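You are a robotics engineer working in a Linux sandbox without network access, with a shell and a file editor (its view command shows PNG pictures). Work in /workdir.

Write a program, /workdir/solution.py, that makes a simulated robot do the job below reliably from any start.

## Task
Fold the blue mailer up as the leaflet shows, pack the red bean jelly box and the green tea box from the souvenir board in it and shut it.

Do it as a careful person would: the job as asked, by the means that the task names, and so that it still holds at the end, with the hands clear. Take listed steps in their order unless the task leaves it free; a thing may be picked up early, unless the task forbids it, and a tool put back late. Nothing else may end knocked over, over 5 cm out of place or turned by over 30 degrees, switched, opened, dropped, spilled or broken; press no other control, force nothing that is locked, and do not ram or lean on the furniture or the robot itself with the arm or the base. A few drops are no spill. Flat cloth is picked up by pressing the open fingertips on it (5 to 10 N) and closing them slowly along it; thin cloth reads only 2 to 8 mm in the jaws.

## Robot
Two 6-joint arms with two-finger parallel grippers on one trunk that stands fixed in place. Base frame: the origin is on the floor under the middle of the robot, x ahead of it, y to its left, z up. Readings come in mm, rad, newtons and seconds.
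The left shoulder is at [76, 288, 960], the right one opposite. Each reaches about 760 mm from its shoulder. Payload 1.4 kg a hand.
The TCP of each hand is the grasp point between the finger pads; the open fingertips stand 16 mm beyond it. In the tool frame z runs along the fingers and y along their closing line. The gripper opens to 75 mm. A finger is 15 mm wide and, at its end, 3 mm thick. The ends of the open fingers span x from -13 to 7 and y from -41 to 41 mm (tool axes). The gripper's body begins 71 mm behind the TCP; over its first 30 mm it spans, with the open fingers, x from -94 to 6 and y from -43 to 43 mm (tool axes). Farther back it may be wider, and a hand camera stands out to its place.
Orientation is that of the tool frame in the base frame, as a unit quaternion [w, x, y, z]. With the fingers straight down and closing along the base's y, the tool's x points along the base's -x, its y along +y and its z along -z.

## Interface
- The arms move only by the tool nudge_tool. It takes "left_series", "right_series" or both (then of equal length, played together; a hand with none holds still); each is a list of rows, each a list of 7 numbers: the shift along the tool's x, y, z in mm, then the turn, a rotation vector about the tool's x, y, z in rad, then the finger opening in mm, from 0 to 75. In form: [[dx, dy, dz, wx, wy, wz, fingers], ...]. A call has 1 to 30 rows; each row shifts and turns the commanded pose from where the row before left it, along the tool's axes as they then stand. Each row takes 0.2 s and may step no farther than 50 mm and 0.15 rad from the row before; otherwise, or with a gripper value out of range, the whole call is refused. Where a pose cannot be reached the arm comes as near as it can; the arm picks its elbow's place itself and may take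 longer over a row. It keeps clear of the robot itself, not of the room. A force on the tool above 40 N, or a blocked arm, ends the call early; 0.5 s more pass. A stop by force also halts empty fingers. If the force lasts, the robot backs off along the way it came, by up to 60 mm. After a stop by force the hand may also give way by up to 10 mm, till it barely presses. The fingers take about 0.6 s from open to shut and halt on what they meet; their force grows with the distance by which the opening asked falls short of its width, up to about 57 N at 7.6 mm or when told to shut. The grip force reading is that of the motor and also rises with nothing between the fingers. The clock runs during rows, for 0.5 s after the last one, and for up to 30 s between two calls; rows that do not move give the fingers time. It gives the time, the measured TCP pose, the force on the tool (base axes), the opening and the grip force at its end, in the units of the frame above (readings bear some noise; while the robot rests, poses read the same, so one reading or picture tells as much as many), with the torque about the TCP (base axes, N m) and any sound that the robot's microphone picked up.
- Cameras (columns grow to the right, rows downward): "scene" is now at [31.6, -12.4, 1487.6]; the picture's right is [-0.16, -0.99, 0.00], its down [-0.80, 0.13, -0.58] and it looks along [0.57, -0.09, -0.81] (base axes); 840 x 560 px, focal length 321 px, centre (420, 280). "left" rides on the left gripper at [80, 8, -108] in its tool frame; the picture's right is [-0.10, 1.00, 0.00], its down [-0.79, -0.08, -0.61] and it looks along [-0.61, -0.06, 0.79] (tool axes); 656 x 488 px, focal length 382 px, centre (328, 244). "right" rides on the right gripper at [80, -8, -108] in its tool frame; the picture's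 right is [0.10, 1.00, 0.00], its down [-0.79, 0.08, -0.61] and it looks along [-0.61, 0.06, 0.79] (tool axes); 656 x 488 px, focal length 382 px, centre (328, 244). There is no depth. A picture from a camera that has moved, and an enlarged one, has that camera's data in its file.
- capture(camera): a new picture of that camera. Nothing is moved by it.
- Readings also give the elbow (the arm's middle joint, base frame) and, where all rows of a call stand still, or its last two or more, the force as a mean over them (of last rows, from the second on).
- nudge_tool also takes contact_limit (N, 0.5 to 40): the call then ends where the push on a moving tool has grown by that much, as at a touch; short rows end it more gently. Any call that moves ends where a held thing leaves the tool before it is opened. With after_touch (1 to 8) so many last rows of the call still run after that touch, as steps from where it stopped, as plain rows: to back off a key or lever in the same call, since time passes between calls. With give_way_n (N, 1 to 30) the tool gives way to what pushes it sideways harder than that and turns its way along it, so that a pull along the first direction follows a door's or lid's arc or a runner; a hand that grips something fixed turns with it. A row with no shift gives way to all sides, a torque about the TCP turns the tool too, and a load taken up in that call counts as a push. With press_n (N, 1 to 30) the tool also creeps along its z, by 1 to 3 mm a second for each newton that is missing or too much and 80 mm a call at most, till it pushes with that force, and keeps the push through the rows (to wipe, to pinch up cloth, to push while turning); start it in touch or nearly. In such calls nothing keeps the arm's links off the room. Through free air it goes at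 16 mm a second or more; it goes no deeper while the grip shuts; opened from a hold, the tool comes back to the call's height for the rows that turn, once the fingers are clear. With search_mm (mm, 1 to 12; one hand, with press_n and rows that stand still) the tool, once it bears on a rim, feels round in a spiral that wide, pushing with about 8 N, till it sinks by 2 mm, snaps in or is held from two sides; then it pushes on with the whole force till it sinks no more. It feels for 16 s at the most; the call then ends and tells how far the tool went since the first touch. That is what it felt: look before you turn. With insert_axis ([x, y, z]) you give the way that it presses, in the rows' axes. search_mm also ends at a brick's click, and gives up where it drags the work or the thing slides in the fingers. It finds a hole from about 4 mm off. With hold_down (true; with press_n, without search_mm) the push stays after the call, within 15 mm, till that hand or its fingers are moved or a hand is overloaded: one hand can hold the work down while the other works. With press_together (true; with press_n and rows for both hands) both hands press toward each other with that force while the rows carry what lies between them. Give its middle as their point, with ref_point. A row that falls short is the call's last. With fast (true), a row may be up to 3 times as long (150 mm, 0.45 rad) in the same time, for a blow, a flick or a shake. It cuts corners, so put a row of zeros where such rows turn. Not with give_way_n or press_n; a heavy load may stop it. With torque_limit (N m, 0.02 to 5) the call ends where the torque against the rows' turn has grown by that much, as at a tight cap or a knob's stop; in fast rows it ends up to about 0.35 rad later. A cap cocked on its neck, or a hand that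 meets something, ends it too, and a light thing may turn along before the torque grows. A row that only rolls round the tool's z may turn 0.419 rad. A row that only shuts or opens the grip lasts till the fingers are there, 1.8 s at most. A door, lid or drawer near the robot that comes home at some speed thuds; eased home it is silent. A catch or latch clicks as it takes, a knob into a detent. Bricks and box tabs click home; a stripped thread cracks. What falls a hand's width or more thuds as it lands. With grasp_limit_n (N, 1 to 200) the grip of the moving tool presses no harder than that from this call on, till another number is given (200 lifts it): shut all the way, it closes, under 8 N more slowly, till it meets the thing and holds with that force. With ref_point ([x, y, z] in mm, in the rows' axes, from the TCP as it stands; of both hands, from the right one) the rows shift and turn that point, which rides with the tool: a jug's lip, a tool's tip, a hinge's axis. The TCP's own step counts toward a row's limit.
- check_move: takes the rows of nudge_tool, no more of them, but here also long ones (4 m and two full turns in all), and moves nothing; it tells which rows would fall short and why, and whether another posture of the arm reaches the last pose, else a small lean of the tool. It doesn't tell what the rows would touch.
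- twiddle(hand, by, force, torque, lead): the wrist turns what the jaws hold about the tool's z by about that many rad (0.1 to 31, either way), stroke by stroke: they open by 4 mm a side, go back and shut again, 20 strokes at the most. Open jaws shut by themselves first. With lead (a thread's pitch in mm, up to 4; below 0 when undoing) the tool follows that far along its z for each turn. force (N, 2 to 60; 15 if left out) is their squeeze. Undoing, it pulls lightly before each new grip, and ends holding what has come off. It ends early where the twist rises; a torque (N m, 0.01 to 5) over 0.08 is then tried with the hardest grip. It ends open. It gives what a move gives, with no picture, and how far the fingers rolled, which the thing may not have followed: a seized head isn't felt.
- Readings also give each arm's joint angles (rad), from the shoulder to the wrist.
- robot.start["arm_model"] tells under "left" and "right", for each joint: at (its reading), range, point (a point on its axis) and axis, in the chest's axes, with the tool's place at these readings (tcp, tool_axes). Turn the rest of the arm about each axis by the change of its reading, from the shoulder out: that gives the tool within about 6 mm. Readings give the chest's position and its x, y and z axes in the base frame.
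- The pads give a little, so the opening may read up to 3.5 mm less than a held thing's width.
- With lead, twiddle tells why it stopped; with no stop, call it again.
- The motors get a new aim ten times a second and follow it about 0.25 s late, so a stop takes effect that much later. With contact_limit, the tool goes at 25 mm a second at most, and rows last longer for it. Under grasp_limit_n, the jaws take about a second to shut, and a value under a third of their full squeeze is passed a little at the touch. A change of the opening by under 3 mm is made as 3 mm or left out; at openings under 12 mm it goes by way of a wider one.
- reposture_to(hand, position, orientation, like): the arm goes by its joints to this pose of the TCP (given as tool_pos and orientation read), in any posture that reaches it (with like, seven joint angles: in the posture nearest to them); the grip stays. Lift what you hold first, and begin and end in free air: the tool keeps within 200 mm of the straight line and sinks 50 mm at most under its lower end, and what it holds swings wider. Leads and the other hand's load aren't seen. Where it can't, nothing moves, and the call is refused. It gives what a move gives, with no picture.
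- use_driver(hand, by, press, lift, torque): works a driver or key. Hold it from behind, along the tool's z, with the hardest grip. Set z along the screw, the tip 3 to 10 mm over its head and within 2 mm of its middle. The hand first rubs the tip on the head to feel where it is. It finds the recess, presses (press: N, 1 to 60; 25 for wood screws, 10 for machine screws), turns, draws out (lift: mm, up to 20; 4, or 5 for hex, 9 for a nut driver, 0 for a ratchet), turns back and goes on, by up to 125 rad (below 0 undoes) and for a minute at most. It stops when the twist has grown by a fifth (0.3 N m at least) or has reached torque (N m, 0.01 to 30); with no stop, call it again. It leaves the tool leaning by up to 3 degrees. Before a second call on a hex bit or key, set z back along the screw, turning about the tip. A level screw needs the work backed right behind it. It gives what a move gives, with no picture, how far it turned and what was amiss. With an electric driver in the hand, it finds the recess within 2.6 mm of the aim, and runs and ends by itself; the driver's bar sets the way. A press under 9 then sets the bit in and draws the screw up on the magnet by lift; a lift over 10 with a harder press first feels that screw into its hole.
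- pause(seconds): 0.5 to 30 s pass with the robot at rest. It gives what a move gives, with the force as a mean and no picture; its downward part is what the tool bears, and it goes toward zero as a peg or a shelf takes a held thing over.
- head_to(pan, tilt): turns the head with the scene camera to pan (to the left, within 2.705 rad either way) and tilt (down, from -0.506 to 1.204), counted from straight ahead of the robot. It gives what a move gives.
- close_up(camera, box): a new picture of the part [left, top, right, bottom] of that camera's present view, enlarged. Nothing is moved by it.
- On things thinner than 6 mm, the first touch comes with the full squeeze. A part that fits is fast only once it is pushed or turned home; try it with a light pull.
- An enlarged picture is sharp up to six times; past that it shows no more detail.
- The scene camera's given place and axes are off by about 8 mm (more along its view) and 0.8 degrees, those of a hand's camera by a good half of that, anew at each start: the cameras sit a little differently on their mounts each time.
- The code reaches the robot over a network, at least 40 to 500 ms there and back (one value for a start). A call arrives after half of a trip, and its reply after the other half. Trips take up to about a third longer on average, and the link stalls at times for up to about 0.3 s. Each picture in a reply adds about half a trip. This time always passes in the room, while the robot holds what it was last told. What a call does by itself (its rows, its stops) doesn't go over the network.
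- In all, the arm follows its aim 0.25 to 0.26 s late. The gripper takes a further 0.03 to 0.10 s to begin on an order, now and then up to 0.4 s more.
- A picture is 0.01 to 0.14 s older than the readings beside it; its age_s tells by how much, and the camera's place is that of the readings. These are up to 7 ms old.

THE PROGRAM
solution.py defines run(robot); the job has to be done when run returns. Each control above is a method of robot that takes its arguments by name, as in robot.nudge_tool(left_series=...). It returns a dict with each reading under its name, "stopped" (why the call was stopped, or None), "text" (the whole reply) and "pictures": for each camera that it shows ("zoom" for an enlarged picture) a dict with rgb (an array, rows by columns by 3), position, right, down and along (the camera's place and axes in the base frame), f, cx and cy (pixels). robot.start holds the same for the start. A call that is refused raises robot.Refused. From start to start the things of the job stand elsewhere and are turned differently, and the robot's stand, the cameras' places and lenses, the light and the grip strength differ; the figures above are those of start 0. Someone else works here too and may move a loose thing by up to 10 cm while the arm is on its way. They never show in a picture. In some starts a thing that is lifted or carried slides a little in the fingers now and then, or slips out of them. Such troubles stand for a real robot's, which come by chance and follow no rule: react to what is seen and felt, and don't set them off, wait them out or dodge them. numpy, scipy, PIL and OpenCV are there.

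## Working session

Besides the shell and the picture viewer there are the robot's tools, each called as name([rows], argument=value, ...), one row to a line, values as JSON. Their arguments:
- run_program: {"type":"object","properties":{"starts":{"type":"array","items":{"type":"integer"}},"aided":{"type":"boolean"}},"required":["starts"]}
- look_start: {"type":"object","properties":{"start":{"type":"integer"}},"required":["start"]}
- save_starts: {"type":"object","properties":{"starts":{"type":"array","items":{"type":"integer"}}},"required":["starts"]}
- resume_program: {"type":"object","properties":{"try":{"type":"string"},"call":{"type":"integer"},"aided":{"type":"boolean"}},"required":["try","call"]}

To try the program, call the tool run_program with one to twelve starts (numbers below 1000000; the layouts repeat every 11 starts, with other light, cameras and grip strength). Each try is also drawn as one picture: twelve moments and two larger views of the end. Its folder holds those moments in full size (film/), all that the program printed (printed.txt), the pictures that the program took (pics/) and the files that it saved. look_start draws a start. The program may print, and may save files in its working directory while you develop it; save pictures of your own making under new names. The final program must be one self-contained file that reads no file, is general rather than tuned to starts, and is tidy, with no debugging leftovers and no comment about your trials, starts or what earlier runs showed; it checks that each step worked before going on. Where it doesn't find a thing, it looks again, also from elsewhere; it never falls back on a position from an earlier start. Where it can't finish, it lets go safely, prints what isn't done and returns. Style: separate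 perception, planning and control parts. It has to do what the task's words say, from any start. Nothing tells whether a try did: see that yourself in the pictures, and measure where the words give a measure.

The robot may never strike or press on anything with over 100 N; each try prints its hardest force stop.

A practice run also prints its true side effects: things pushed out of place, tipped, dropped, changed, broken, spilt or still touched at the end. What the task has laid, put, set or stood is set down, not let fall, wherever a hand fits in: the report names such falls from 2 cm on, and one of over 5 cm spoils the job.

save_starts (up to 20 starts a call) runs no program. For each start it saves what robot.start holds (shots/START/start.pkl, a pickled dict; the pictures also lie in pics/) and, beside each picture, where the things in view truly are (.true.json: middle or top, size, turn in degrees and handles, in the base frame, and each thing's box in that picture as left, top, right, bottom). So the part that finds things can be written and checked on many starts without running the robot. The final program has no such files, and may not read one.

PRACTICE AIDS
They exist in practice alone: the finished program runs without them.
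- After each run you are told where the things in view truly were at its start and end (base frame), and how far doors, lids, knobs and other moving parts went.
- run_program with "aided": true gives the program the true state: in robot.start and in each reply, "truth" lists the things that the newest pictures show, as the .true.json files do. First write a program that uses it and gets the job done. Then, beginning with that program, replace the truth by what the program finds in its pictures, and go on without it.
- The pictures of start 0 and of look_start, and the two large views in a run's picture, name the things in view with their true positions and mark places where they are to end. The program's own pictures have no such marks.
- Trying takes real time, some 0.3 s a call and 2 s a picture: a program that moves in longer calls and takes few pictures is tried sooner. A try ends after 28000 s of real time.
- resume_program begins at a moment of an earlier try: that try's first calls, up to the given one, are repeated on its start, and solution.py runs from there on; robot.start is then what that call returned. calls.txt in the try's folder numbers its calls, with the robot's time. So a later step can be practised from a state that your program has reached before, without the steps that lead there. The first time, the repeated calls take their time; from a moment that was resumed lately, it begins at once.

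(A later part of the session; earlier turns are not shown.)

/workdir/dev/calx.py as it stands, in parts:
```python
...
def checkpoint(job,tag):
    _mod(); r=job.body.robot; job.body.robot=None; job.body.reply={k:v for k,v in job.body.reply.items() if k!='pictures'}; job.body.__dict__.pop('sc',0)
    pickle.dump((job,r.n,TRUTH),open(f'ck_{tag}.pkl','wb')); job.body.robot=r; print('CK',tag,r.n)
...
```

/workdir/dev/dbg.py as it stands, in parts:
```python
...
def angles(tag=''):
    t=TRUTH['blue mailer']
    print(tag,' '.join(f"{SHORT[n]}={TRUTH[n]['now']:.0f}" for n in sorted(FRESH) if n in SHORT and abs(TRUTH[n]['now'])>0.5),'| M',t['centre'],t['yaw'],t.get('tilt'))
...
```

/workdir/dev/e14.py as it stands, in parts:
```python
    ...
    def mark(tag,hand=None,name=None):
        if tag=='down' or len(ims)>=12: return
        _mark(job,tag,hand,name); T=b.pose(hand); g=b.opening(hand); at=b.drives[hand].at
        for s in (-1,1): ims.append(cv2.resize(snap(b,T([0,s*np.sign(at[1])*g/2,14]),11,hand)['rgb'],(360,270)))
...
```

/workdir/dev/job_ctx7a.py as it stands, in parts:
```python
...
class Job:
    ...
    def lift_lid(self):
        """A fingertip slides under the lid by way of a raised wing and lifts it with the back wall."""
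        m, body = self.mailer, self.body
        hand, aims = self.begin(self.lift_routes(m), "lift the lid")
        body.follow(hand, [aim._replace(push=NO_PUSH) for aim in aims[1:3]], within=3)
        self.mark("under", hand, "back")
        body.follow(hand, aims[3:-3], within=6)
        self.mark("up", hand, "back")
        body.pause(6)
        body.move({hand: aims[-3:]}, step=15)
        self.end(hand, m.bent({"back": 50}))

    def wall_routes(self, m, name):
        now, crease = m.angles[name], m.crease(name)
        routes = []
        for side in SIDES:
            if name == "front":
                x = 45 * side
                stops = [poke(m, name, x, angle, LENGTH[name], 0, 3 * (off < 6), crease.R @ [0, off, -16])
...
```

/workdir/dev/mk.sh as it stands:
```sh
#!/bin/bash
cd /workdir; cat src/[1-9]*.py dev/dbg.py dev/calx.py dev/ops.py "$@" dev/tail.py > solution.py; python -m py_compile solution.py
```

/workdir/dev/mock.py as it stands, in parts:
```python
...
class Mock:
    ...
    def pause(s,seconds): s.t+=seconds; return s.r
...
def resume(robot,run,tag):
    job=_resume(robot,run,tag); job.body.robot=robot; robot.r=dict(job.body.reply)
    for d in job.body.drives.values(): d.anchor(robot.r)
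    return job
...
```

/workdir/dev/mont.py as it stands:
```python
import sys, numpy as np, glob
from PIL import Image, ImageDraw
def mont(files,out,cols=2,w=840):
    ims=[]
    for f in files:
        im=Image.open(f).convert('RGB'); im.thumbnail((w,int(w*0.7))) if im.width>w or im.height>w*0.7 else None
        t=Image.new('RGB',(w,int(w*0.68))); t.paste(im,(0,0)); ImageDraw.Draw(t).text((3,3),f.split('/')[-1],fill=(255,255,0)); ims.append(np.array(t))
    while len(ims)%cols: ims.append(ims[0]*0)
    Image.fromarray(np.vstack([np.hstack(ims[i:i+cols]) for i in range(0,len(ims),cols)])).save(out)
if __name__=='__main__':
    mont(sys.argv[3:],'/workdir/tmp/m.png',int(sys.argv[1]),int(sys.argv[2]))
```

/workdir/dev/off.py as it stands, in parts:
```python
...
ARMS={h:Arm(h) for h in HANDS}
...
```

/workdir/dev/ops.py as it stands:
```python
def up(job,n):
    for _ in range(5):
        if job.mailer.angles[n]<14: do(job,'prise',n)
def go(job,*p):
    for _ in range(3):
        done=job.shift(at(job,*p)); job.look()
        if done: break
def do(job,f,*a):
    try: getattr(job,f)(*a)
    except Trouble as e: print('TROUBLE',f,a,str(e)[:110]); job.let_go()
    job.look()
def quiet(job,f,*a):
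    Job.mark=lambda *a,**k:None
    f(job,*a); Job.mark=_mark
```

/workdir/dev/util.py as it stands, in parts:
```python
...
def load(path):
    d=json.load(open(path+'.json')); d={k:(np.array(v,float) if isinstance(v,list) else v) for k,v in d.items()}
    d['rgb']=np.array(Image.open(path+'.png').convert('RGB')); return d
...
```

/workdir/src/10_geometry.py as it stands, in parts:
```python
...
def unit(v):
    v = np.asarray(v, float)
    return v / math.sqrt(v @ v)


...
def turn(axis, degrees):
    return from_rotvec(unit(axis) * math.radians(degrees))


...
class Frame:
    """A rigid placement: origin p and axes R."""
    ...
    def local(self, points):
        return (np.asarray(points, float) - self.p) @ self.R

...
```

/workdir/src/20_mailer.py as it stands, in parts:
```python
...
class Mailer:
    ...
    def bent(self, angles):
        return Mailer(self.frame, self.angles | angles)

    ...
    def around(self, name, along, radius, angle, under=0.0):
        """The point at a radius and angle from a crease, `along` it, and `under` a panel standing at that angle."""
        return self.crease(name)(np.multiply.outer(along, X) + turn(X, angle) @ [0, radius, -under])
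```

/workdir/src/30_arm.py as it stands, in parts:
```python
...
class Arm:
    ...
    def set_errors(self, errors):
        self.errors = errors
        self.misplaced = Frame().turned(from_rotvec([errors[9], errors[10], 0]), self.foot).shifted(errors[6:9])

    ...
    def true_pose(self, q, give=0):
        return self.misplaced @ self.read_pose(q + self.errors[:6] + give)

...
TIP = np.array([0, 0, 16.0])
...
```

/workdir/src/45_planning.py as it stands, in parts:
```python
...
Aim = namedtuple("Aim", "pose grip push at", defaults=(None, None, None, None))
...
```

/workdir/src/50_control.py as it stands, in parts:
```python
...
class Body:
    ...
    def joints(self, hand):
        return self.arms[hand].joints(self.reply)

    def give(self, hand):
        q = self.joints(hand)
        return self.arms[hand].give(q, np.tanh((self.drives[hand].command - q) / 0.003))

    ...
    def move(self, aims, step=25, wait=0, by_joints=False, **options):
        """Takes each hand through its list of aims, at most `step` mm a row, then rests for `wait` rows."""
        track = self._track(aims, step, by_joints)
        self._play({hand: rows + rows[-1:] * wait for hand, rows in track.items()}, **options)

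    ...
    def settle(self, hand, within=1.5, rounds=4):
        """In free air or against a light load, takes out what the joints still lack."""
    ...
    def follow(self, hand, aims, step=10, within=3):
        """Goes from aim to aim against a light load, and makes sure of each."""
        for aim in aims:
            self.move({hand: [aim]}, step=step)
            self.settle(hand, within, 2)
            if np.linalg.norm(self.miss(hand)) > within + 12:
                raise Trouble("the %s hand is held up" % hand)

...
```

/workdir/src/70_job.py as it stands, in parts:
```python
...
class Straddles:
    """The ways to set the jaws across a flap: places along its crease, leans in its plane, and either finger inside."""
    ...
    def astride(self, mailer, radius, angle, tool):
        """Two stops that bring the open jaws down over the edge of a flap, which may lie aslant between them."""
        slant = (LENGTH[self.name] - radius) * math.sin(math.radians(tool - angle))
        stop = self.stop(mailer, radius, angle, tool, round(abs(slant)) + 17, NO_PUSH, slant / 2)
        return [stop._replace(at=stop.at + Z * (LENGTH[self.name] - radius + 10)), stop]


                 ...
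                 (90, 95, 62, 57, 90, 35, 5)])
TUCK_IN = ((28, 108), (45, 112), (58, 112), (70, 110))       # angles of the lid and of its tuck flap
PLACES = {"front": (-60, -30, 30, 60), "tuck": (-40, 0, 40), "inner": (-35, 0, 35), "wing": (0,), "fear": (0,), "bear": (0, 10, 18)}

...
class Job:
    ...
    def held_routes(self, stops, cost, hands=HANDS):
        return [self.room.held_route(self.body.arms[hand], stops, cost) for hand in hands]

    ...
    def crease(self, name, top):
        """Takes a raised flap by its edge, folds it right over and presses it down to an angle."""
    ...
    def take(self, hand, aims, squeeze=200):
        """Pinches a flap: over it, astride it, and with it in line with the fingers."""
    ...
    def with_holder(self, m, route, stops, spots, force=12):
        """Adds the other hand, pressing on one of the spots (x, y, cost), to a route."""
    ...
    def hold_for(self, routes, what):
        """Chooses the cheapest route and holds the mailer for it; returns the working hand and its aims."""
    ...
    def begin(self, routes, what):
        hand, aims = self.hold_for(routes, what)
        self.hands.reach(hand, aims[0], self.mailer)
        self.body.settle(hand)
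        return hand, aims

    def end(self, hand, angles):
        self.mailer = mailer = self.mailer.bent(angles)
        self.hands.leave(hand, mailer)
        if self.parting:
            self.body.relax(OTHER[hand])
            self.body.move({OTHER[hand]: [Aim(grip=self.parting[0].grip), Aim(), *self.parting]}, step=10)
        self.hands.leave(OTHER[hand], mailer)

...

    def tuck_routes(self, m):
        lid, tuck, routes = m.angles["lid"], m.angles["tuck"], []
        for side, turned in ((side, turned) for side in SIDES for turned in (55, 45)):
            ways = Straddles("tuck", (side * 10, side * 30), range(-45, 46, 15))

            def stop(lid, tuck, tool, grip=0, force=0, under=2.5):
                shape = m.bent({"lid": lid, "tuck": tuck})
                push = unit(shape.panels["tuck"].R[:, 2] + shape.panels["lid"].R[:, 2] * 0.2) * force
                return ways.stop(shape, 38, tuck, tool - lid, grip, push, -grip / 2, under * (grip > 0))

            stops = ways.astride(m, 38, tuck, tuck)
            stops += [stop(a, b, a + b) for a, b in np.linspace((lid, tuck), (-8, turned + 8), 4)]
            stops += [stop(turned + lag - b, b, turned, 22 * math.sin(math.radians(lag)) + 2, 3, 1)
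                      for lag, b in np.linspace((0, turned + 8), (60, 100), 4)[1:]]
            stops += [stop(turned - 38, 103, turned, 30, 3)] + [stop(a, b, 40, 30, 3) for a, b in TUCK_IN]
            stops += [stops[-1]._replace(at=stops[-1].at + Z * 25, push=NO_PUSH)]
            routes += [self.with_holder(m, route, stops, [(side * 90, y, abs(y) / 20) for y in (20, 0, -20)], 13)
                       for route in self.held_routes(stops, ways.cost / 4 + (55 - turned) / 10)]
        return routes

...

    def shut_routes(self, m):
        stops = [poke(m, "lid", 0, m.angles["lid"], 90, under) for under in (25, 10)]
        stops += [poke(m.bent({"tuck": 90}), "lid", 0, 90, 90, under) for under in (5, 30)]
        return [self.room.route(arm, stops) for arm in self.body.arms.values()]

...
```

```bash
cd /workdir && cat dev/lg.py; python - <<'EOF'
exec(open('/workdir/dev/off.py').read())
L=pickle.load(open('/workdir/runs/077_start10/log.pkl','rb'))
for h,e in pickle.load(open('dev/cal_10.pkl','rb')).items(): ARMS[h].set_errors(e)
M=Frame([393.1,136.8,745.5],turn(Z,-66)); a=ARMS['left']
for d,r in L[8:22]:
    q,c,p=d['left']; print(r['time_s'],M.local(a.true_pose(q,a.give(q,0))(TIP)),M.local(a.true_pose(a.joints(r),a.give(q,0))(TIP)),np.degrees(a.joints(r)),np.array(r['left_force'])@M.R,r['left_grip_width'],str(r['stopped'])[:60])
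EOF
```

```text
exec(open('/workdir/dev/off.py').read())
import sys,os
R=sorted(glob.glob('/workdir/runs/*'))[-1] if sys.argv[1]=='-' else glob.glob(f'/workdir/runs/{sys.argv[1]}*')[0]
n=R.rsplit('start',1)[1].split('_')[0]; f=[f for f in (f'{R}/cal_{n}.pkl',f'/workdir/dev/cal_{n}.pkl') if os.path.exists(f)][0]
for h,e in pickle.load(open(f,'rb')).items(): ARMS[h].set_errors(e)
h={'l':'left','r':'right'}[sys.argv[2]]; M=mk(*map(float,sys.argv[3].split(','))).frame; a=ARMS[h]
L=pickle.load(open(R+'/log.pkl','rb'))
for k,(D,r) in list(enumerate(L))[eval('np.s_['+sys.argv[4]+']')]:
    q,c,push=D[h]; j=a.joints(r); P=lambda q,hd=0: M.local(a.true_pose(q,a.give(q,hd))(TIP))
    print(k,'aim',P(q),'cmd',P(c),'is',P(j,np.tanh((c-j)/.003)),'F',np.array(r[h+'_force'])@M.R,'dq',np.degrees(c-j),r[h+'_grip_width'])
1266.3 [ 27.7  56.5 246.4] [ 27.1  57.  244.2] [-22.7  29.8  60.   75.7  -9.2  38.8] [6.  6.2 4.3] 16.4 None
1267.4 [ 27.7  56.5 246.4] [ 25.4  55.4 245.4] [-22.7  29.5  60.1  76.1  -9.2  38.8] [-1.2 -1.  -1.5] 16.4 None
1268.6 [ 27.7  56.5 246.4] [ 26.4  55.9 247.3] [-22.7  29.5  59.7  76.1  -9.2  38.3] [-1.4 -2.2 -2.9] 16.4 None
1270.3 [ 36.   58.5 215.6] [ 35.9  57.1 217.8] [-23.5  29.7  66.3  68.9  -9.   37.3] [ 0.3 -0.7  1.2] 16.4 None
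1272.3 [ 36.   58.5 215.6] [ 36.2  57.4 214.1] [-23.5  30.   66.6  68.6  -9.   37.3] [0.6 1.7 2.4] 2.9 None
1273.7 [ 36.   58.5 215.6] [ 36.2  57.4 214.1] [-23.5  30.   66.6  68.6  -9.   37.3] [1.2 2.1 1. ] 2.9 None
1278.8 [ 36.1  41.7 197.9] [ 34.9  38.3 200.7] [-44.2   8.  120.9   7.3  37.7  39.9] [-0.6 -1.7  3.6] 3.6 None
1284.1 [ 36.2 -12.2 150.3] [ 35.4   0.5 186.5] [-53.2  10.3 127.5  -0.8  50.9  35. ] [-3.9 -1.1 11. ] 3.8 None
1286.0 [ 36.3 -17.8 144. ] [ 36.4  -9.3 161.6] [-53.9  12.2 128.5  -0.6  48.3  30.8] [-1.   0.5  7.1] 30.0 None
1289.1 [ 36.3 -34.  130.3] [ 34.8 -23.8 144.1] [-50.4  10.4 122.9  15.3  32.8  24.6] [-4.6 -1.8  2.2] 30.0 None
1290.2 [ 36.3 -34.  130.3] [ 35.9 -29.2 138.4] [-50.6  10.7 122.9  15.8  31.2  23.7] [-1.3 -0.5  6.1] 30.0 None
1291.4 [ 36.3 -34.  130.3] [ 35.1 -33.4 129. ] [-50.8  11.7 123.3  15.7  30.1  24. ] [ 0.6 -0.7  5.7] 30.0 None
1293.7 [ 36.3 -49.3 102.9] [ 33.7 -50.9  95.9] [-53.6  15.3 127.   10.5  30.5  21.4] [ 1.1 -0.6  4.3] 29.8 None
1294.8 [ 36.3 -49.3 102.9] [ 34.8 -52.7  96. ] [-53.9  15.2 127.2  10.2  30.6  21. ] [-2.  -0.8  0.7] 29.8 None
```

```bash
cd /workdir && python - <<'EOF'
s=open('src/70_job.py').read()
a=s.index('    def tuck_routes('); b=s.index('    def shut_routes(')
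s=s[:a]+'''    def with_rim_held(self, m, stops, cost, side):
        return [self.with_holder(m, route, stops, [(side * 90, y, abs(y) / 20) for y in (20, 0, -20)], 13)
                for route in self.held_routes(stops, cost)]

    def bend_routes(self, m):
        lid, tuck, routes = m.angles["lid"], m.angles["tuck"], []
        for side, tool in ((side, tool) for side in SIDES for tool in (55, 42)):
            ways = Straddles("tuck", (side * 10, side * 30), range(-45, 46, 15))
            stops = ways.astride(m, 38, tuck, tuck)
            stops += [ways.stop(m.bent({"lid": a}), 38, b, b, 0) for a, b in np.linspace((lid, tuck), (-10, tool + 10), 4)]
            for lag, bend, grip, under in ((28, 80, 12, 1), (45, 92, 17, 1), (62, 102, 22, 1), (80, 110, 30, 2), (25, 66, 30, 10)):
                shape = m.bent({"lid": tool + lag - bend, "tuck": bend})
                push = unit(shape.crease("lid").p - shape.around("tuck", 0, 38, bend)) * 4 * (under < 5)
                stops.append(ways.stop(shape, 38, bend, bend - lag, grip, push, -grip / 2, under))
            stops += [stops[-1]._replace(at=stops[-1].at + Z * 30)]
            routes += self.with_rim_held(m, stops, ways.cost / 4 + (55 - tool) / 8, side)
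        return routes

    def bend_tuck(self):
        """The jaws turn the tuck flap as far as the wrist allows, then open and push its edge on round."""
        body = self.body
        hand, aims = self.hold_for(self.bend_routes(self.mailer), "bend the tuck flap")
        self.take(hand, aims)
        body.move({hand: aims[3:6]}, step=15)
        self.mark("bent", hand, "tuck")
        body.move({hand: [Aim(push=aims[6].push)]})
        for aim in aims[6:10]:
            body.move({hand: [aim]}, step=8)
            self.mark("v", hand, "tuck")
        body.settle(hand, 3, 2)
        self.mark("v", hand, "tuck")
        body.pause(4)
        body.move({hand: aims[10:]}, step=10)
        self.end(hand, {"lid": 14, "tuck": 65})

    def tuck_routes(self, m):
        lid, tuck, routes = m.angles["lid"], m.angles["tuck"], []
        for side, behind in ((side, behind) for side in SIDES for behind in (24, 34)):
            ways = Straddles("tuck", (side * 20, side * 40), range(-45, 46, 15))

            def stop(lid, tuck, slack, force=0, under=2):
                shape = m.bent({"lid": lid, "tuck": tuck})
                _, y, z = turn(X, tuck) @ Y * 35 + Y * behind
                grip = min(75, math.hypot(y, z) + slack)
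                return ways.stop(shape, 35, tuck, math.degrees(math.atan2(z, y)) - 90, grip, shape.panels["tuck"].R[:, 2] * force, grip / 2, under)

            first = stop(lid, tuck, 16, 0, 6)
            stops = [first._replace(at=first.at + Z * 25), first]
            stops += [stop(a, b, 8, 3) for a, b in np.linspace((lid, tuck), (45, 112), 4)[1:]]
            stops += [stop(57, 112, 6, 3), stop(71, 110, 6, 3), stop(68, 106, 14)]
            stops += [stops[-1]._replace(at=stops[-1].at + Z * 35)]
            routes += self.with_rim_held(m, stops, ways.cost / 2 + (34 - behind) / 10, side)
        return routes

    def tuck_in(self):
        """The jaws, astride the lid's front edge, squeeze the tuck flap in and lead it down behind the front wall."""
        body = self.body
        hand, aims = self.begin(self.tuck_routes(self.mailer), "tuck the lid in")
        for aim in aims[1:-2]:
            body.follow(hand, [aim], within=2.5)
            self.mark("s", hand, "tuck")
        self.mark("in", hand, "tuck", pic=True)
        body.move({hand: aims[-2:]}, step=8)
        self.end(hand, {"lid": 68, "tuck": 104})

'''+s[b:]
a=s.index('TUCK_IN = '); b=s.index('PLACES = {'); s=s[:a]+s[b:]
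open('src/70_job.py','w').write(s)
EOF
python - <<'EOF'
import numpy as np, math
for behind in (24,34):
  for lid,tuck in ((15,66),(25,81),(45,112),(71,110)):
    y=35*math.cos(math.radians(tuck))+behind; z=35*math.sin(math.radians(tuck)); print(behind,lid,tuck,round(math.hypot(y,z)),round(lid+math.degrees(math.atan2(z,y))-90))
EOF
```

```text
24 15 66 50 -35
24 25 81 45 -15
24 45 112 34 26
24 71 110 35 51
34 15 66 58 -41
34 25 81 52 -24
34 45 112 39 12
34 71 110 40 37
```

```bash
cd /workdir && python - <<'EOF'
s=open('src/70_job.py').read()
s=s.replace("for side, behind in ((side, behind) for side in SIDES for behind in (24, 34)):","for side, least in ((side, least) for side in SIDES for least in (-20, -8)):")
s=s.replace("Y * 35 + Y * behind","Y * 35 + Y * 36")
s=s.replace("math.degrees(math.atan2(z, y)) - 90, grip,","max(least - lid, math.degrees(math.atan2(z, y)) - 90), grip,")
s=s.replace("(34 - behind) / 10","(20 + least) / 10")
open('src/70_job.py','w').write(s)
EOF
cat > dev/e35.py <<'EOF'
def run(robot):
    job=resume(robot,'075','w')
    do(job,'bend_tuck')
    assert job.mailer.angles['tuck']>50
    do(job,'tuck_in'); checkpoint(job,'u')
    assert job.mailer.angles['tuck']>90 or job.mailer.angles['lid']>58
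    do(job,'shut')
    job.body.pause(20); job.look()
EOF
python dev/mock.py dev/e35.py 10 && dev/mk.sh dev/e35.py
```

```text
start 10 [bend the tuck flap: l0] [tuck the lid in: l2] [shut the lid: l0] ok 41 calls 134s cpu 4
```

resume_program(try="075_start10", call=559, aided=true)

```text
start 10: the program ran to its end; ended at 1318 s after 39 calls; force stops 0; side effects: none; picture: runs/078_start10/film.png
truly, at the start (base frame, mm): blue mailer middle [426.0, 267.0, 747.0], turned -61.0 degrees; red bean jelly box middle [577.0, -98.0, 762.0], turned 8.0 degrees; blue mailer inside top [430.0, 269.0, 748.0], turned -61.0 degrees; green tea box middle [564.0, -5.0, 761.0], turned 8.0 degrees; blue mailer front wall middle [349.0, 224.0, 747.0], turned to 0.0 degrees (shut 90.0, open 0.0); blue mailer left front ear middle [294.0, 325.0, 747.0], turned to -0.0 degrees (shut 90.0, open 0.0); blue mailer left outer wall middle [365.0, 377.0, 747.0], turned to -0.0 degrees (shut 90.0, open 0.0); blue mailer right front ear middle [406.0, 124.0, 747.0], turned to -0.0 degrees (shut 90.0, open 0.0); blue mailer left wall top middle [347.0, 409.0, 747.0], turned to 0.0 degrees (shut 90.0, open 0.0); blue mailer left inner wall middle [330.0, 439.0, 747.0], turned to 0.0 degrees (shut 90.0, open 0.0); blue mailer right outer wall middle [488.0, 157.0, 747.0], turned to -0.0 degrees (shut 90.0, open 0.0); blue mailer back wall middle [504.0, 311.0, 747.0], turned to -0.0 degrees (shut 90.0, open 0.0); blue mailer left back ear middle [447.0, 411.0, 747.0], turned to 0.0 degrees (shut 90.0, open 0.0); blue mailer right wall top middle [505.0, 126.0, 747.0], turned to 0.0 degrees (shut 90.0, open 0.0); blue mailer right back ear middle [559.0, 210.0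, 747.0], turned to 0.0 degrees (shut 90.0, open 0.0); blue mailer right inner wall middle [523.0, 95.0, 747.0], turned to 0.0 degrees (shut 90.0, open 0.0)
truly, at the end (base frame, mm): blue mailer middle [392.0, 137.0, 747.0], turned -66.0 degrees; red bean jelly box middle [381.0, 160.0, 759.0], turned 22.0 degrees; blue mailer inside top [396.0, 139.0, 748.0], turned -66.0 degrees; green tea box middle [412.0, 119.0, 758.0], turned 27.0 degrees; blue mailer left lid wing middle [369.0, 212.0, 851.0], turned to 99.7 degrees (shut 90.0, open 0.0); blue mailer left wall top middle [355.0, 219.0, 812.0], turned to 89.8 degrees (shut 90.0, open 0.0); blue mailer left outer wall middle [354.0, 223.0, 780.0], turned to 89.6 degrees (shut 90.0, open 0.0); blue mailer left inner wall middle [357.0, 216.0, 780.0], turned to 89.6 degrees (shut 90.0, open 0.0); blue mailer tuck flap middle [376.0, 130.0, 927.0], turned to 28.2 degrees (shut 90.0, open 0.0); blue mailer lid middle [420.0, 150.0, 861.0], turned to 25.6 degrees (shut 90.0, open 0.0); blue mailer back wall middle [443.0, 160.0, 780.0], turned to 91.0 degrees (shut 90.0, open 0.0); blue mailer front wall middle [340.0, 114.0, 779.0], turned to 89.4 degrees (shut 90.0, open 0.0)
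truly, parts that move: blue mailer front wall turns from 90 (shut) to 0 (open) degrees: 0 at the start, 0 to 89.4 on the way, 89.4 at the end; blue mailer left front ear turns from 90 (shut) to 0 (open) degrees: -0 at the start, -0 to -0 on the way, -0 at the end; blue mailer left outer wall turns from 90 (shut) to 0 (open) degrees: -0 at the start, -0 to 89.6 on the way, 89.6 at the end; blue mailer right front ear turns from 90 (shut) to 0 (open) degrees: -0 at the start, -0 to 90 on the way, 90 at the end; blue mailer left wall top turns from 90 (shut) to 0 (open) degrees: 0 at the start, 0 to 89.8 on the way, 89.8 at the end; blue mailer left inner wall turns from 90 (shut) to 0 (open) degrees: 0 at the start, 0 to 89.6 on the way, 89.6 at the end; blue mailer right outer wall turns from 90 (shut) to 0 (open) degrees: -0 at the start, -0 to 90.4 on the way, 89.6 at the end; blue mailer back wall turns from 90 (shut) to 0 (open) degrees: -0 at the start, -0 to 91.2 on the way, 91 at the end
drift [391.1 135.8 745.5]  back=89 front=89 innerL=90 innerR=99 outerR=90 topL=90 topR=80 tuck=6 wingL=100 wingR=98 x=392 y=137 yaw=-66
bent [[ 13.7  42.1 197.9] g2/56] back=88 bearR=90 fearR=90 lid=-5 tuck=61
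v [[ 12.5  14.4 178.6] g12/1] back=91 lid=12 tuck=42
v [[ 12.6   6.6 173.1] g18/2] lid=15
v [[ 13.3  -1.1 166. ] g22/3] lid=19
v [[ 14.8 -17.7 145.4] g30/2] lid=34 outerL=90 tuck=30
v [[ 13.3 -27.3 125.8] g30/0] lid=46
LOOK  back=91 front=89 innerL=90 lid=26 outerL=90 topL=90 tuck=28 wingL=100 x=392 y=137 yaw=-66
EXC AssertionError() [('run', 1692)]
```

```bash
cd /workdir && python - <<'EOF'
s=open('src/70_job.py').read()
a=s.index('            stops += [ways.stop(m.bent({"lid": a}), 38, b, b, 0) for a, b in np.linspace((lid, tuck), (-10'); b=s.index('            stops += [stops[-1]._replace(at=stops[-1].at + Z * 30)]')
s=s[:a]+'''            stops += [ways.stop(m.bent({"lid": a}), 38, b, b, 0) for a, b in [*np.linspace((lid, tuck), (tool - 103, 103), 4), (tool - 56, 56)]]
            for ahead, bend, force, under in ((0, 58, 0, 4), (13, 70, 3, 2), (19, 85, 4, 2), (24, 100, 4, 2), (28, 112, 4, 2), (15, 66, 0, 10)):
                shape = m.bent({"lid": tool - 58 + ahead, "tuck": bend})
                stops.append(ways.stop(shape, 38, bend, 58 - ahead, 28, shape.panels["tuck"].R[:, 2] * force, -14, under))
'''+s[b:]
a=s.index('        body.move({hand: [Aim(push=aims[6].push)]})'); b=s.index('        self.end(hand, {"lid": 14, "tuck": 65})')
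s=s[:a]+'''        body.pause(6)
        body.move({hand: aims[6:8]}, step=15, wait=1)
        self.mark("open", hand, "tuck")
        for aim in aims[8:12]:
            body.move({hand: [aim]}, step=8)
            self.mark("v", hand, "tuck")
        body.settle(hand, 3, 2)
        body.pause(4)
        body.move({hand: aims[12:]}, step=10)
'''+s[b:]
open('src/70_job.py','w').write(s)
EOF
python dev/mock.py dev/e35.py 10 && dev/mk.sh dev/e35.py
```

```text
start 10 [bend the tuck flap: l0] [tuck the lid in: l2] [shut the lid: l0] ok 41 calls 141s cpu 5
```

resume_program(try="075_start10", call=559, aided=true)

```text
start 10: the program ran to its end; ended at 1445 s after 89 calls; force stops 0; side effects: none; picture: runs/079_start10/film.png
truly, at the start (base frame, mm): blue mailer middle [426.0, 267.0, 747.0], turned -61.0 degrees; red bean jelly box middle [577.0, -98.0, 762.0], turned 8.0 degrees; blue mailer inside top [430.0, 269.0, 748.0], turned -61.0 degrees; green tea box middle [564.0, -5.0, 761.0], turned 8.0 degrees; blue mailer front wall middle [349.0, 224.0, 747.0], turned to 0.0 degrees (shut 90.0, open 0.0); blue mailer left front ear middle [294.0, 325.0, 747.0], turned to -0.0 degrees (shut 90.0, open 0.0); blue mailer left outer wall middle [365.0, 377.0, 747.0], turned to -0.0 degrees (shut 90.0, open 0.0); blue mailer right front ear middle [406.0, 124.0, 747.0], turned to -0.0 degrees (shut 90.0, open 0.0); blue mailer left wall top middle [347.0, 409.0, 747.0], turned to 0.0 degrees (shut 90.0, open 0.0); blue mailer left inner wall middle [330.0, 439.0, 747.0], turned to 0.0 degrees (shut 90.0, open 0.0); blue mailer right outer wall middle [488.0, 157.0, 747.0], turned to -0.0 degrees (shut 90.0, open 0.0); blue mailer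 back wall middle [504.0, 311.0, 747.0], turned to -0.0 degrees (shut 90.0, open 0.0); blue mailer left back ear middle [447.0, 411.0, 747.0], turned to 0.0 degrees (shut 90.0, open 0.0); blue mailer right wall top middle [505.0, 126.0, 747.0], turned to 0.0 degrees (shut 90.0, open 0.0); blue mailer right back ear middle [559.0, 210.0, 747.0], turned to 0.0 degrees (shut 90.0, open 0.0); blue mailer right inner wall middle [523.0, 95.0, 747.0], turned to 0.0 degrees (shut 90.0, open 0.0)
truly, at the end (base frame, mm): blue mailer left wall top middle [354.0, 220.0, 812.0], turned to 89.7 degrees (shut 90.0, open 0.0); blue mailer left outer wall middle [353.0, 223.0, 780.0], turned to 89.6 degrees (shut 90.0, open 0.0); blue mailer left inner wall middle [356.0, 216.0, 780.0], turned to 89.6 degrees (shut 90.0, open 0.0); blue mailer left front ear middle [325.0, 206.0, 778.0], turned to 89.5 degrees (shut 90.0, open 0.0); blue mailer left lid wing middle [361.0, 209.0, 786.0], turned to 99.6 degrees (shut 90.0, open 0.0); blue mailer lid middle [392.0, 138.0, 810.0], turned to 91.3 degrees (shut 90.0, open 0.0); blue mailer back wall middle [443.0, 161.0, 780.0], turned to 91.1 degrees (shut 90.0, open 0.0); blue mailer tuck flap middle [343.0, 115.0, 778.0], turned to 88.3 degrees (shut 90.0, open 0.0); blue mailer front wall middle [340.0, 114.0, 779.0], turned to 89.3 degrees (shut 90.0, open 0.0)
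truly, parts that move: blue mailer front wall turns from 90 (shut) to 0 (open) degrees: 0 at the start, 0 to 89.5 on the way, 89.3 at the end; blue mailer left front ear turns from 90 (shut) to 0 (open) degrees: -0 at the start, -0 to 89.5 on the way, 89.5 at the end; blue mailer left outer wall turns from 90 (shut) to 0 (open) degrees: -0 at the start, -0 to 89.6 on the way, 89.6 at the end; blue mailer right front ear turns from 90 (shut) to 0 (open) degrees: -0 at the start, -0 to 90 on the way, 89.5 at the end; blue mailer left wall top turns from 90 (shut) to 0 (open) degrees: 0 at the start, 0 to 89.8 on the way, 89.7 at the end; blue mailer left inner wall turns from 90 (shut) to 0 (open) degrees: 0 at the start, 0 to 89.6 on the way, 89.6 at the end; blue mailer right outer wall turns from 90 (shut) to 0 (open) degrees: -0 at the start, -0 to 90.4 on the way, 89.6 at the end; blue mailer back wall turns from 90 (shut) to 0 (open) degrees: -0 at the start, -0 to 91.2 on the way, 91.1 at the end
drift [390.4 136.9 745.5]  back=89 front=89 innerL=90 innerR=99 outerR=90 topL=90 topR=80 tuck=6 wingL=100 wingR=98 x=392 y=137 yaw=-66
bent [[ 15.  106.4 167.4] g2/56] back=85 bearR=90 lid=-40 tuck=100
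open [[ 15.   28.6 195.3] g28/0] back=90 fearR=90 lid=-12 tuck=65
v [[ 14.7  -7.5 168.7] g28/0] lid=0 tuck=86
v [[ 15.4 -21.  152.4] g28/1] lid=7 outerL=90 tuck=96
v [[ 14.9 -23.2 140.7] g28/1] lid=11 tuck=104
v [[ 13.9 -20.8 132. ] g28/0] lid=13 tuck=112
LOOK  back=91 front=89 innerL=90 lid=3 outerL=90 topL=90 tuck=67 wingL=100 x=392 y=137 yaw=-66
drift [390.6 135.  745.5]  
s [[ 24.6  54.2 183.2] g74/0] 
s [[ 24.8  18.1 157.2] g62/0] lid=18 tuck=83
s [[ 25.4   0.6 139.5] g55/0] lid=24 tuck=99
s [[ 25.6 -13.7 119.3] g46/2] lid=40 tuck=111
s [[ 26.1 -24.  103.1] g46/2] lid=53
s [[ 26.4 -32.5  81.9] g46/3] lid=69 tuck=109
in [[ 26.4 -32.5  81.9] g46/3] 
LOOK  back=91 front=88 innerL=90 lid=64 outerL=90 topL=90 tuck=104 wingL=100 x=392 y=137 yaw=-66
CK u 633
home [[ -0.7 -30.1  62.3] g0/39] fearL=90 lid=91 tuck=88
LOOK  back=91 fearL=90 front=89 innerL=90 lid=91 outerL=90 topL=90 tuck=88 wingL=100 x=392 y=137 yaw=-66
LOOK  back=91 fearL=90 front=89 innerL=90 lid=91 outerL=90 topL=90 tuck=88 wingL=100 x=392 y=137 yaw=-66
```

View /workdir/runs/079_start10/film.png

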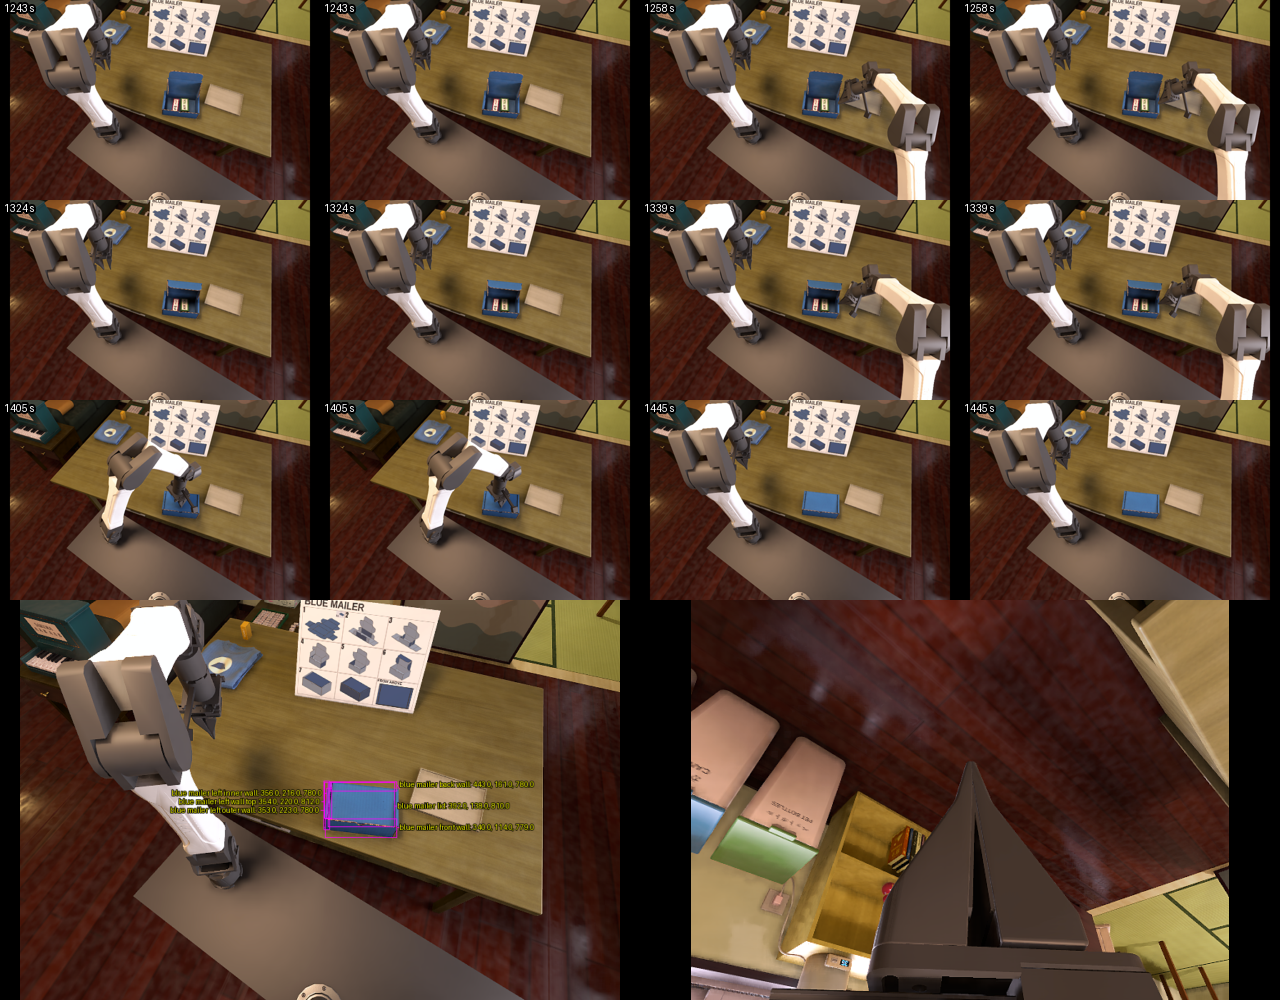

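```bash
cd /workdir && cp src/70_job.py dev/job_ctx9b.py
ls shots; ls runs/07[4-9]*/look_* | wc -l
```

```text
0
1
10
2
3
4
5
6
7
8
9
25
```

save_starts(starts=[11,12,13,14,15,16,17,18,19,20,21,122,233,344,455,566,677,788,899,1010])

```text
shots/11: start.pkl, pics/000_scene.true.json, pics/000_right.true.json, pics/000_left.true.json
shots/12: start.pkl, pics/000_scene.true.json, pics/000_right.true.json, pics/000_left.true.json
shots/13: start.pkl, pics/000_scene.true.json, pics/000_right.true.json, pics/000_left.true.json
shots/14: start.pkl, pics/000_scene.true.json, pics/000_right.true.json, pics/000_left.true.json
shots/15: start.pkl, pics/000_scene.true.json, pics/000_right.true.json, pics/000_left.true.json
shots/16: start.pkl, pics/000_scene.true.json, pics/000_right.true.json, pics/000_left.true.json
shots/17: start.pkl, pics/000_scene.true.json, pics/000_right.true.json, pics/000_left.true.json
shots/18: start.pkl, pics/000_scene.true.json, pics/000_right.true.json, pics/000_left.true.json
shots/19: start.pkl, pics/000_scene.true.json, pics/000_right.true.json, pics/000_left.true.json
shots/20: start.pkl, pics/000_scene.true.json, pics/000_right.true.json, pics/000_left.true.json
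shots/21: start.pkl, pics/000_scene.true.json, pics/000_right.true.json, pics/000_left.true.json
shots/122: start.pkl, pics/000_scene.true.json, pics/000_right.true.json, pics/000_left.true.json
shots/233: start.pkl, pics/000_scene.true.json, pics/000_right.true.json, pics/000_left.true.json
shots/344: start.pkl, pics/000_scene.true.json, pics/000_right.true.json, pics/000_left.true.json
shots/455: start.pkl, pics/000_scene.true.json, pics/000_right.true.json, pics/000_left.true.json
shots/566: start.pkl, pics/000_scene.true.json, pics/000_right.true.json, pics/000_left.true.json
shots/677: start.pkl, pics/000_scene.true.json, pics/000_right.true.json, pics/000_left.true.json
shots/788: start.pkl, pics/000_scene.true.json, pics/000_right.true.json, pics/000_left.true.json
shots/899: start.pkl, pics/000_scene.true.json, pics/000_right.true.json, pics/000_left.true.json
shots/1010: start.pkl, pics/000_scene.true.json, pics/000_right.true.json, pics/000_left.true.json
```

```bash
cd /workdir && python - <<'EOF'
import json,glob,numpy as np,os
for n in sorted(map(int,os.listdir('shots'))):
    T={t['name']:t for t in json.load(open(f'shots/{n}/pics/000_scene.true.json'))['things']}
    m=T.get('blue mailer'); 
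    print(n,n%11,m and (m['size'],m['centre'],m['yaw']),[T[k]['size'] for k in ('red bean jelly box','green tea box') if k in T],[k for k in T if 'mailer' not in k and 'box' not in k]) if n>10 else 0
EOF
python dev/mont.py 4 480 $(for n in 11 12 13 14 15 16 17 18 19 20 21 122; do echo shots/$n/pics/000_scene.png; done)
```

```text
11 0 ([186.0, 113.0, 3.0], [442.0, 122.0, 744.0], -74.0) [[83.0, 33.0, 21.0], [76.0, 42.0, 20.0]] ['souvenir board']
12 1 ([186.0, 113.0, 3.0], [415.0, 178.0, 748.0], -67.0) [[88.0, 35.0, 20.0], [79.0, 44.0, 20.0]] []
13 2 ([186.0, 113.0, 3.0], [422.0, 282.0, 746.0], -55.0) [[86.0, 35.0, 19.0], [81.0, 45.0, 22.0]] []
14 3 ([186.0, 113.0, 3.0], [460.0, 40.0, 743.0], -128.0) [[89.0, 36.0, 22.0], [76.0, 42.0, 20.0]] ['souvenir board']
15 4 ([186.0, 113.0, 3.0], [455.0, -51.0, 736.0], -117.0) [[82.0, 33.0, 21.0], [70.0, 39.0, 19.0]] ['souvenir board']
16 5 ([186.0, 113.0, 3.0], [441.0, 222.0, 742.0], -67.0) [[88.0, 35.0, 19.0], [79.0, 44.0, 19.0]] []
17 6 ([186.0, 113.0, 3.0], [471.0, 229.0, 750.0], 52.0) [[82.0, 33.0, 21.0], [77.0, 43.0, 19.0]] []
18 7 ([186.0, 113.0, 3.0], [492.0, 359.0, 741.0], -77.0) [[82.0, 33.0, 21.0], [76.0, 43.0, 19.0]] []
19 8 ([186.0, 113.0, 3.0], [451.0, 256.0, 744.0], -89.0) [[89.0, 36.0, 20.0], [70.0, 39.0, 19.0]] []
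20 9 ([186.0, 113.0, 3.0], [380.0, 290.0, 748.0], -90.0) [[84.0, 34.0, 21.0], [80.0, 45.0, 19.0]] []
21 10 ([186.0, 113.0, 3.0], [426.0, 267.0, 747.0], -61.0) [[82.0, 33.0, 22.0], [78.0, 44.0, 19.0]] []
122 1 ([186.0, 113.0, 3.0], [415.0, 178.0, 748.0], -67.0) [[88.0, 35.0, 20.0], [79.0, 44.0, 20.0]] []
233 2 ([186.0, 113.0, 3.0], [422.0, 282.0, 746.0], -55.0) [[86.0, 35.0, 19.0], [81.0, 45.0, 22.0]] []
344 3 ([186.0, 113.0, 3.0], [460.0, 40.0, 743.0], -128.0) [[89.0, 36.0, 22.0], [76.0, 42.0, 20.0]] ['souvenir board']
455 4 ([186.0, 113.0, 3.0], [455.0, -51.0, 736.0], -117.0) [[82.0, 33.0, 21.0], [70.0, 39.0, 19.0]] ['souvenir board']
566 5 ([186.0, 113.0, 3.0], [441.0, 222.0, 742.0], -67.0) [[88.0, 35.0, 19.0], [79.0, 44.0, 19.0]] []
677 6 ([186.0, 113.0, 3.0], [471.0, 229.0, 750.0], 52.0) [[82.0, 33.0, 21.0], [77.0, 43.0, 19.0]] []
788 7 ([186.0, 113.0, 3.0], [492.0, 359.0, 741.0], -77.0) [[82.0, 33.0, 21.0], [76.0, 43.0, 19.0]] []
899 8 ([186.0, 113.0, 3.0], [451.0, 256.0, 744.0], -89.0) [[89.0, 36.0, 20.0], [70.0, 39.0, 19.0]] []
1010 9 ([186.0, 113.0, 3.0], [380.0, 290.0, 748.0], -90.0) [[84.0, 34.0, 21.0], [80.0, 45.0, 19.0]] []
```

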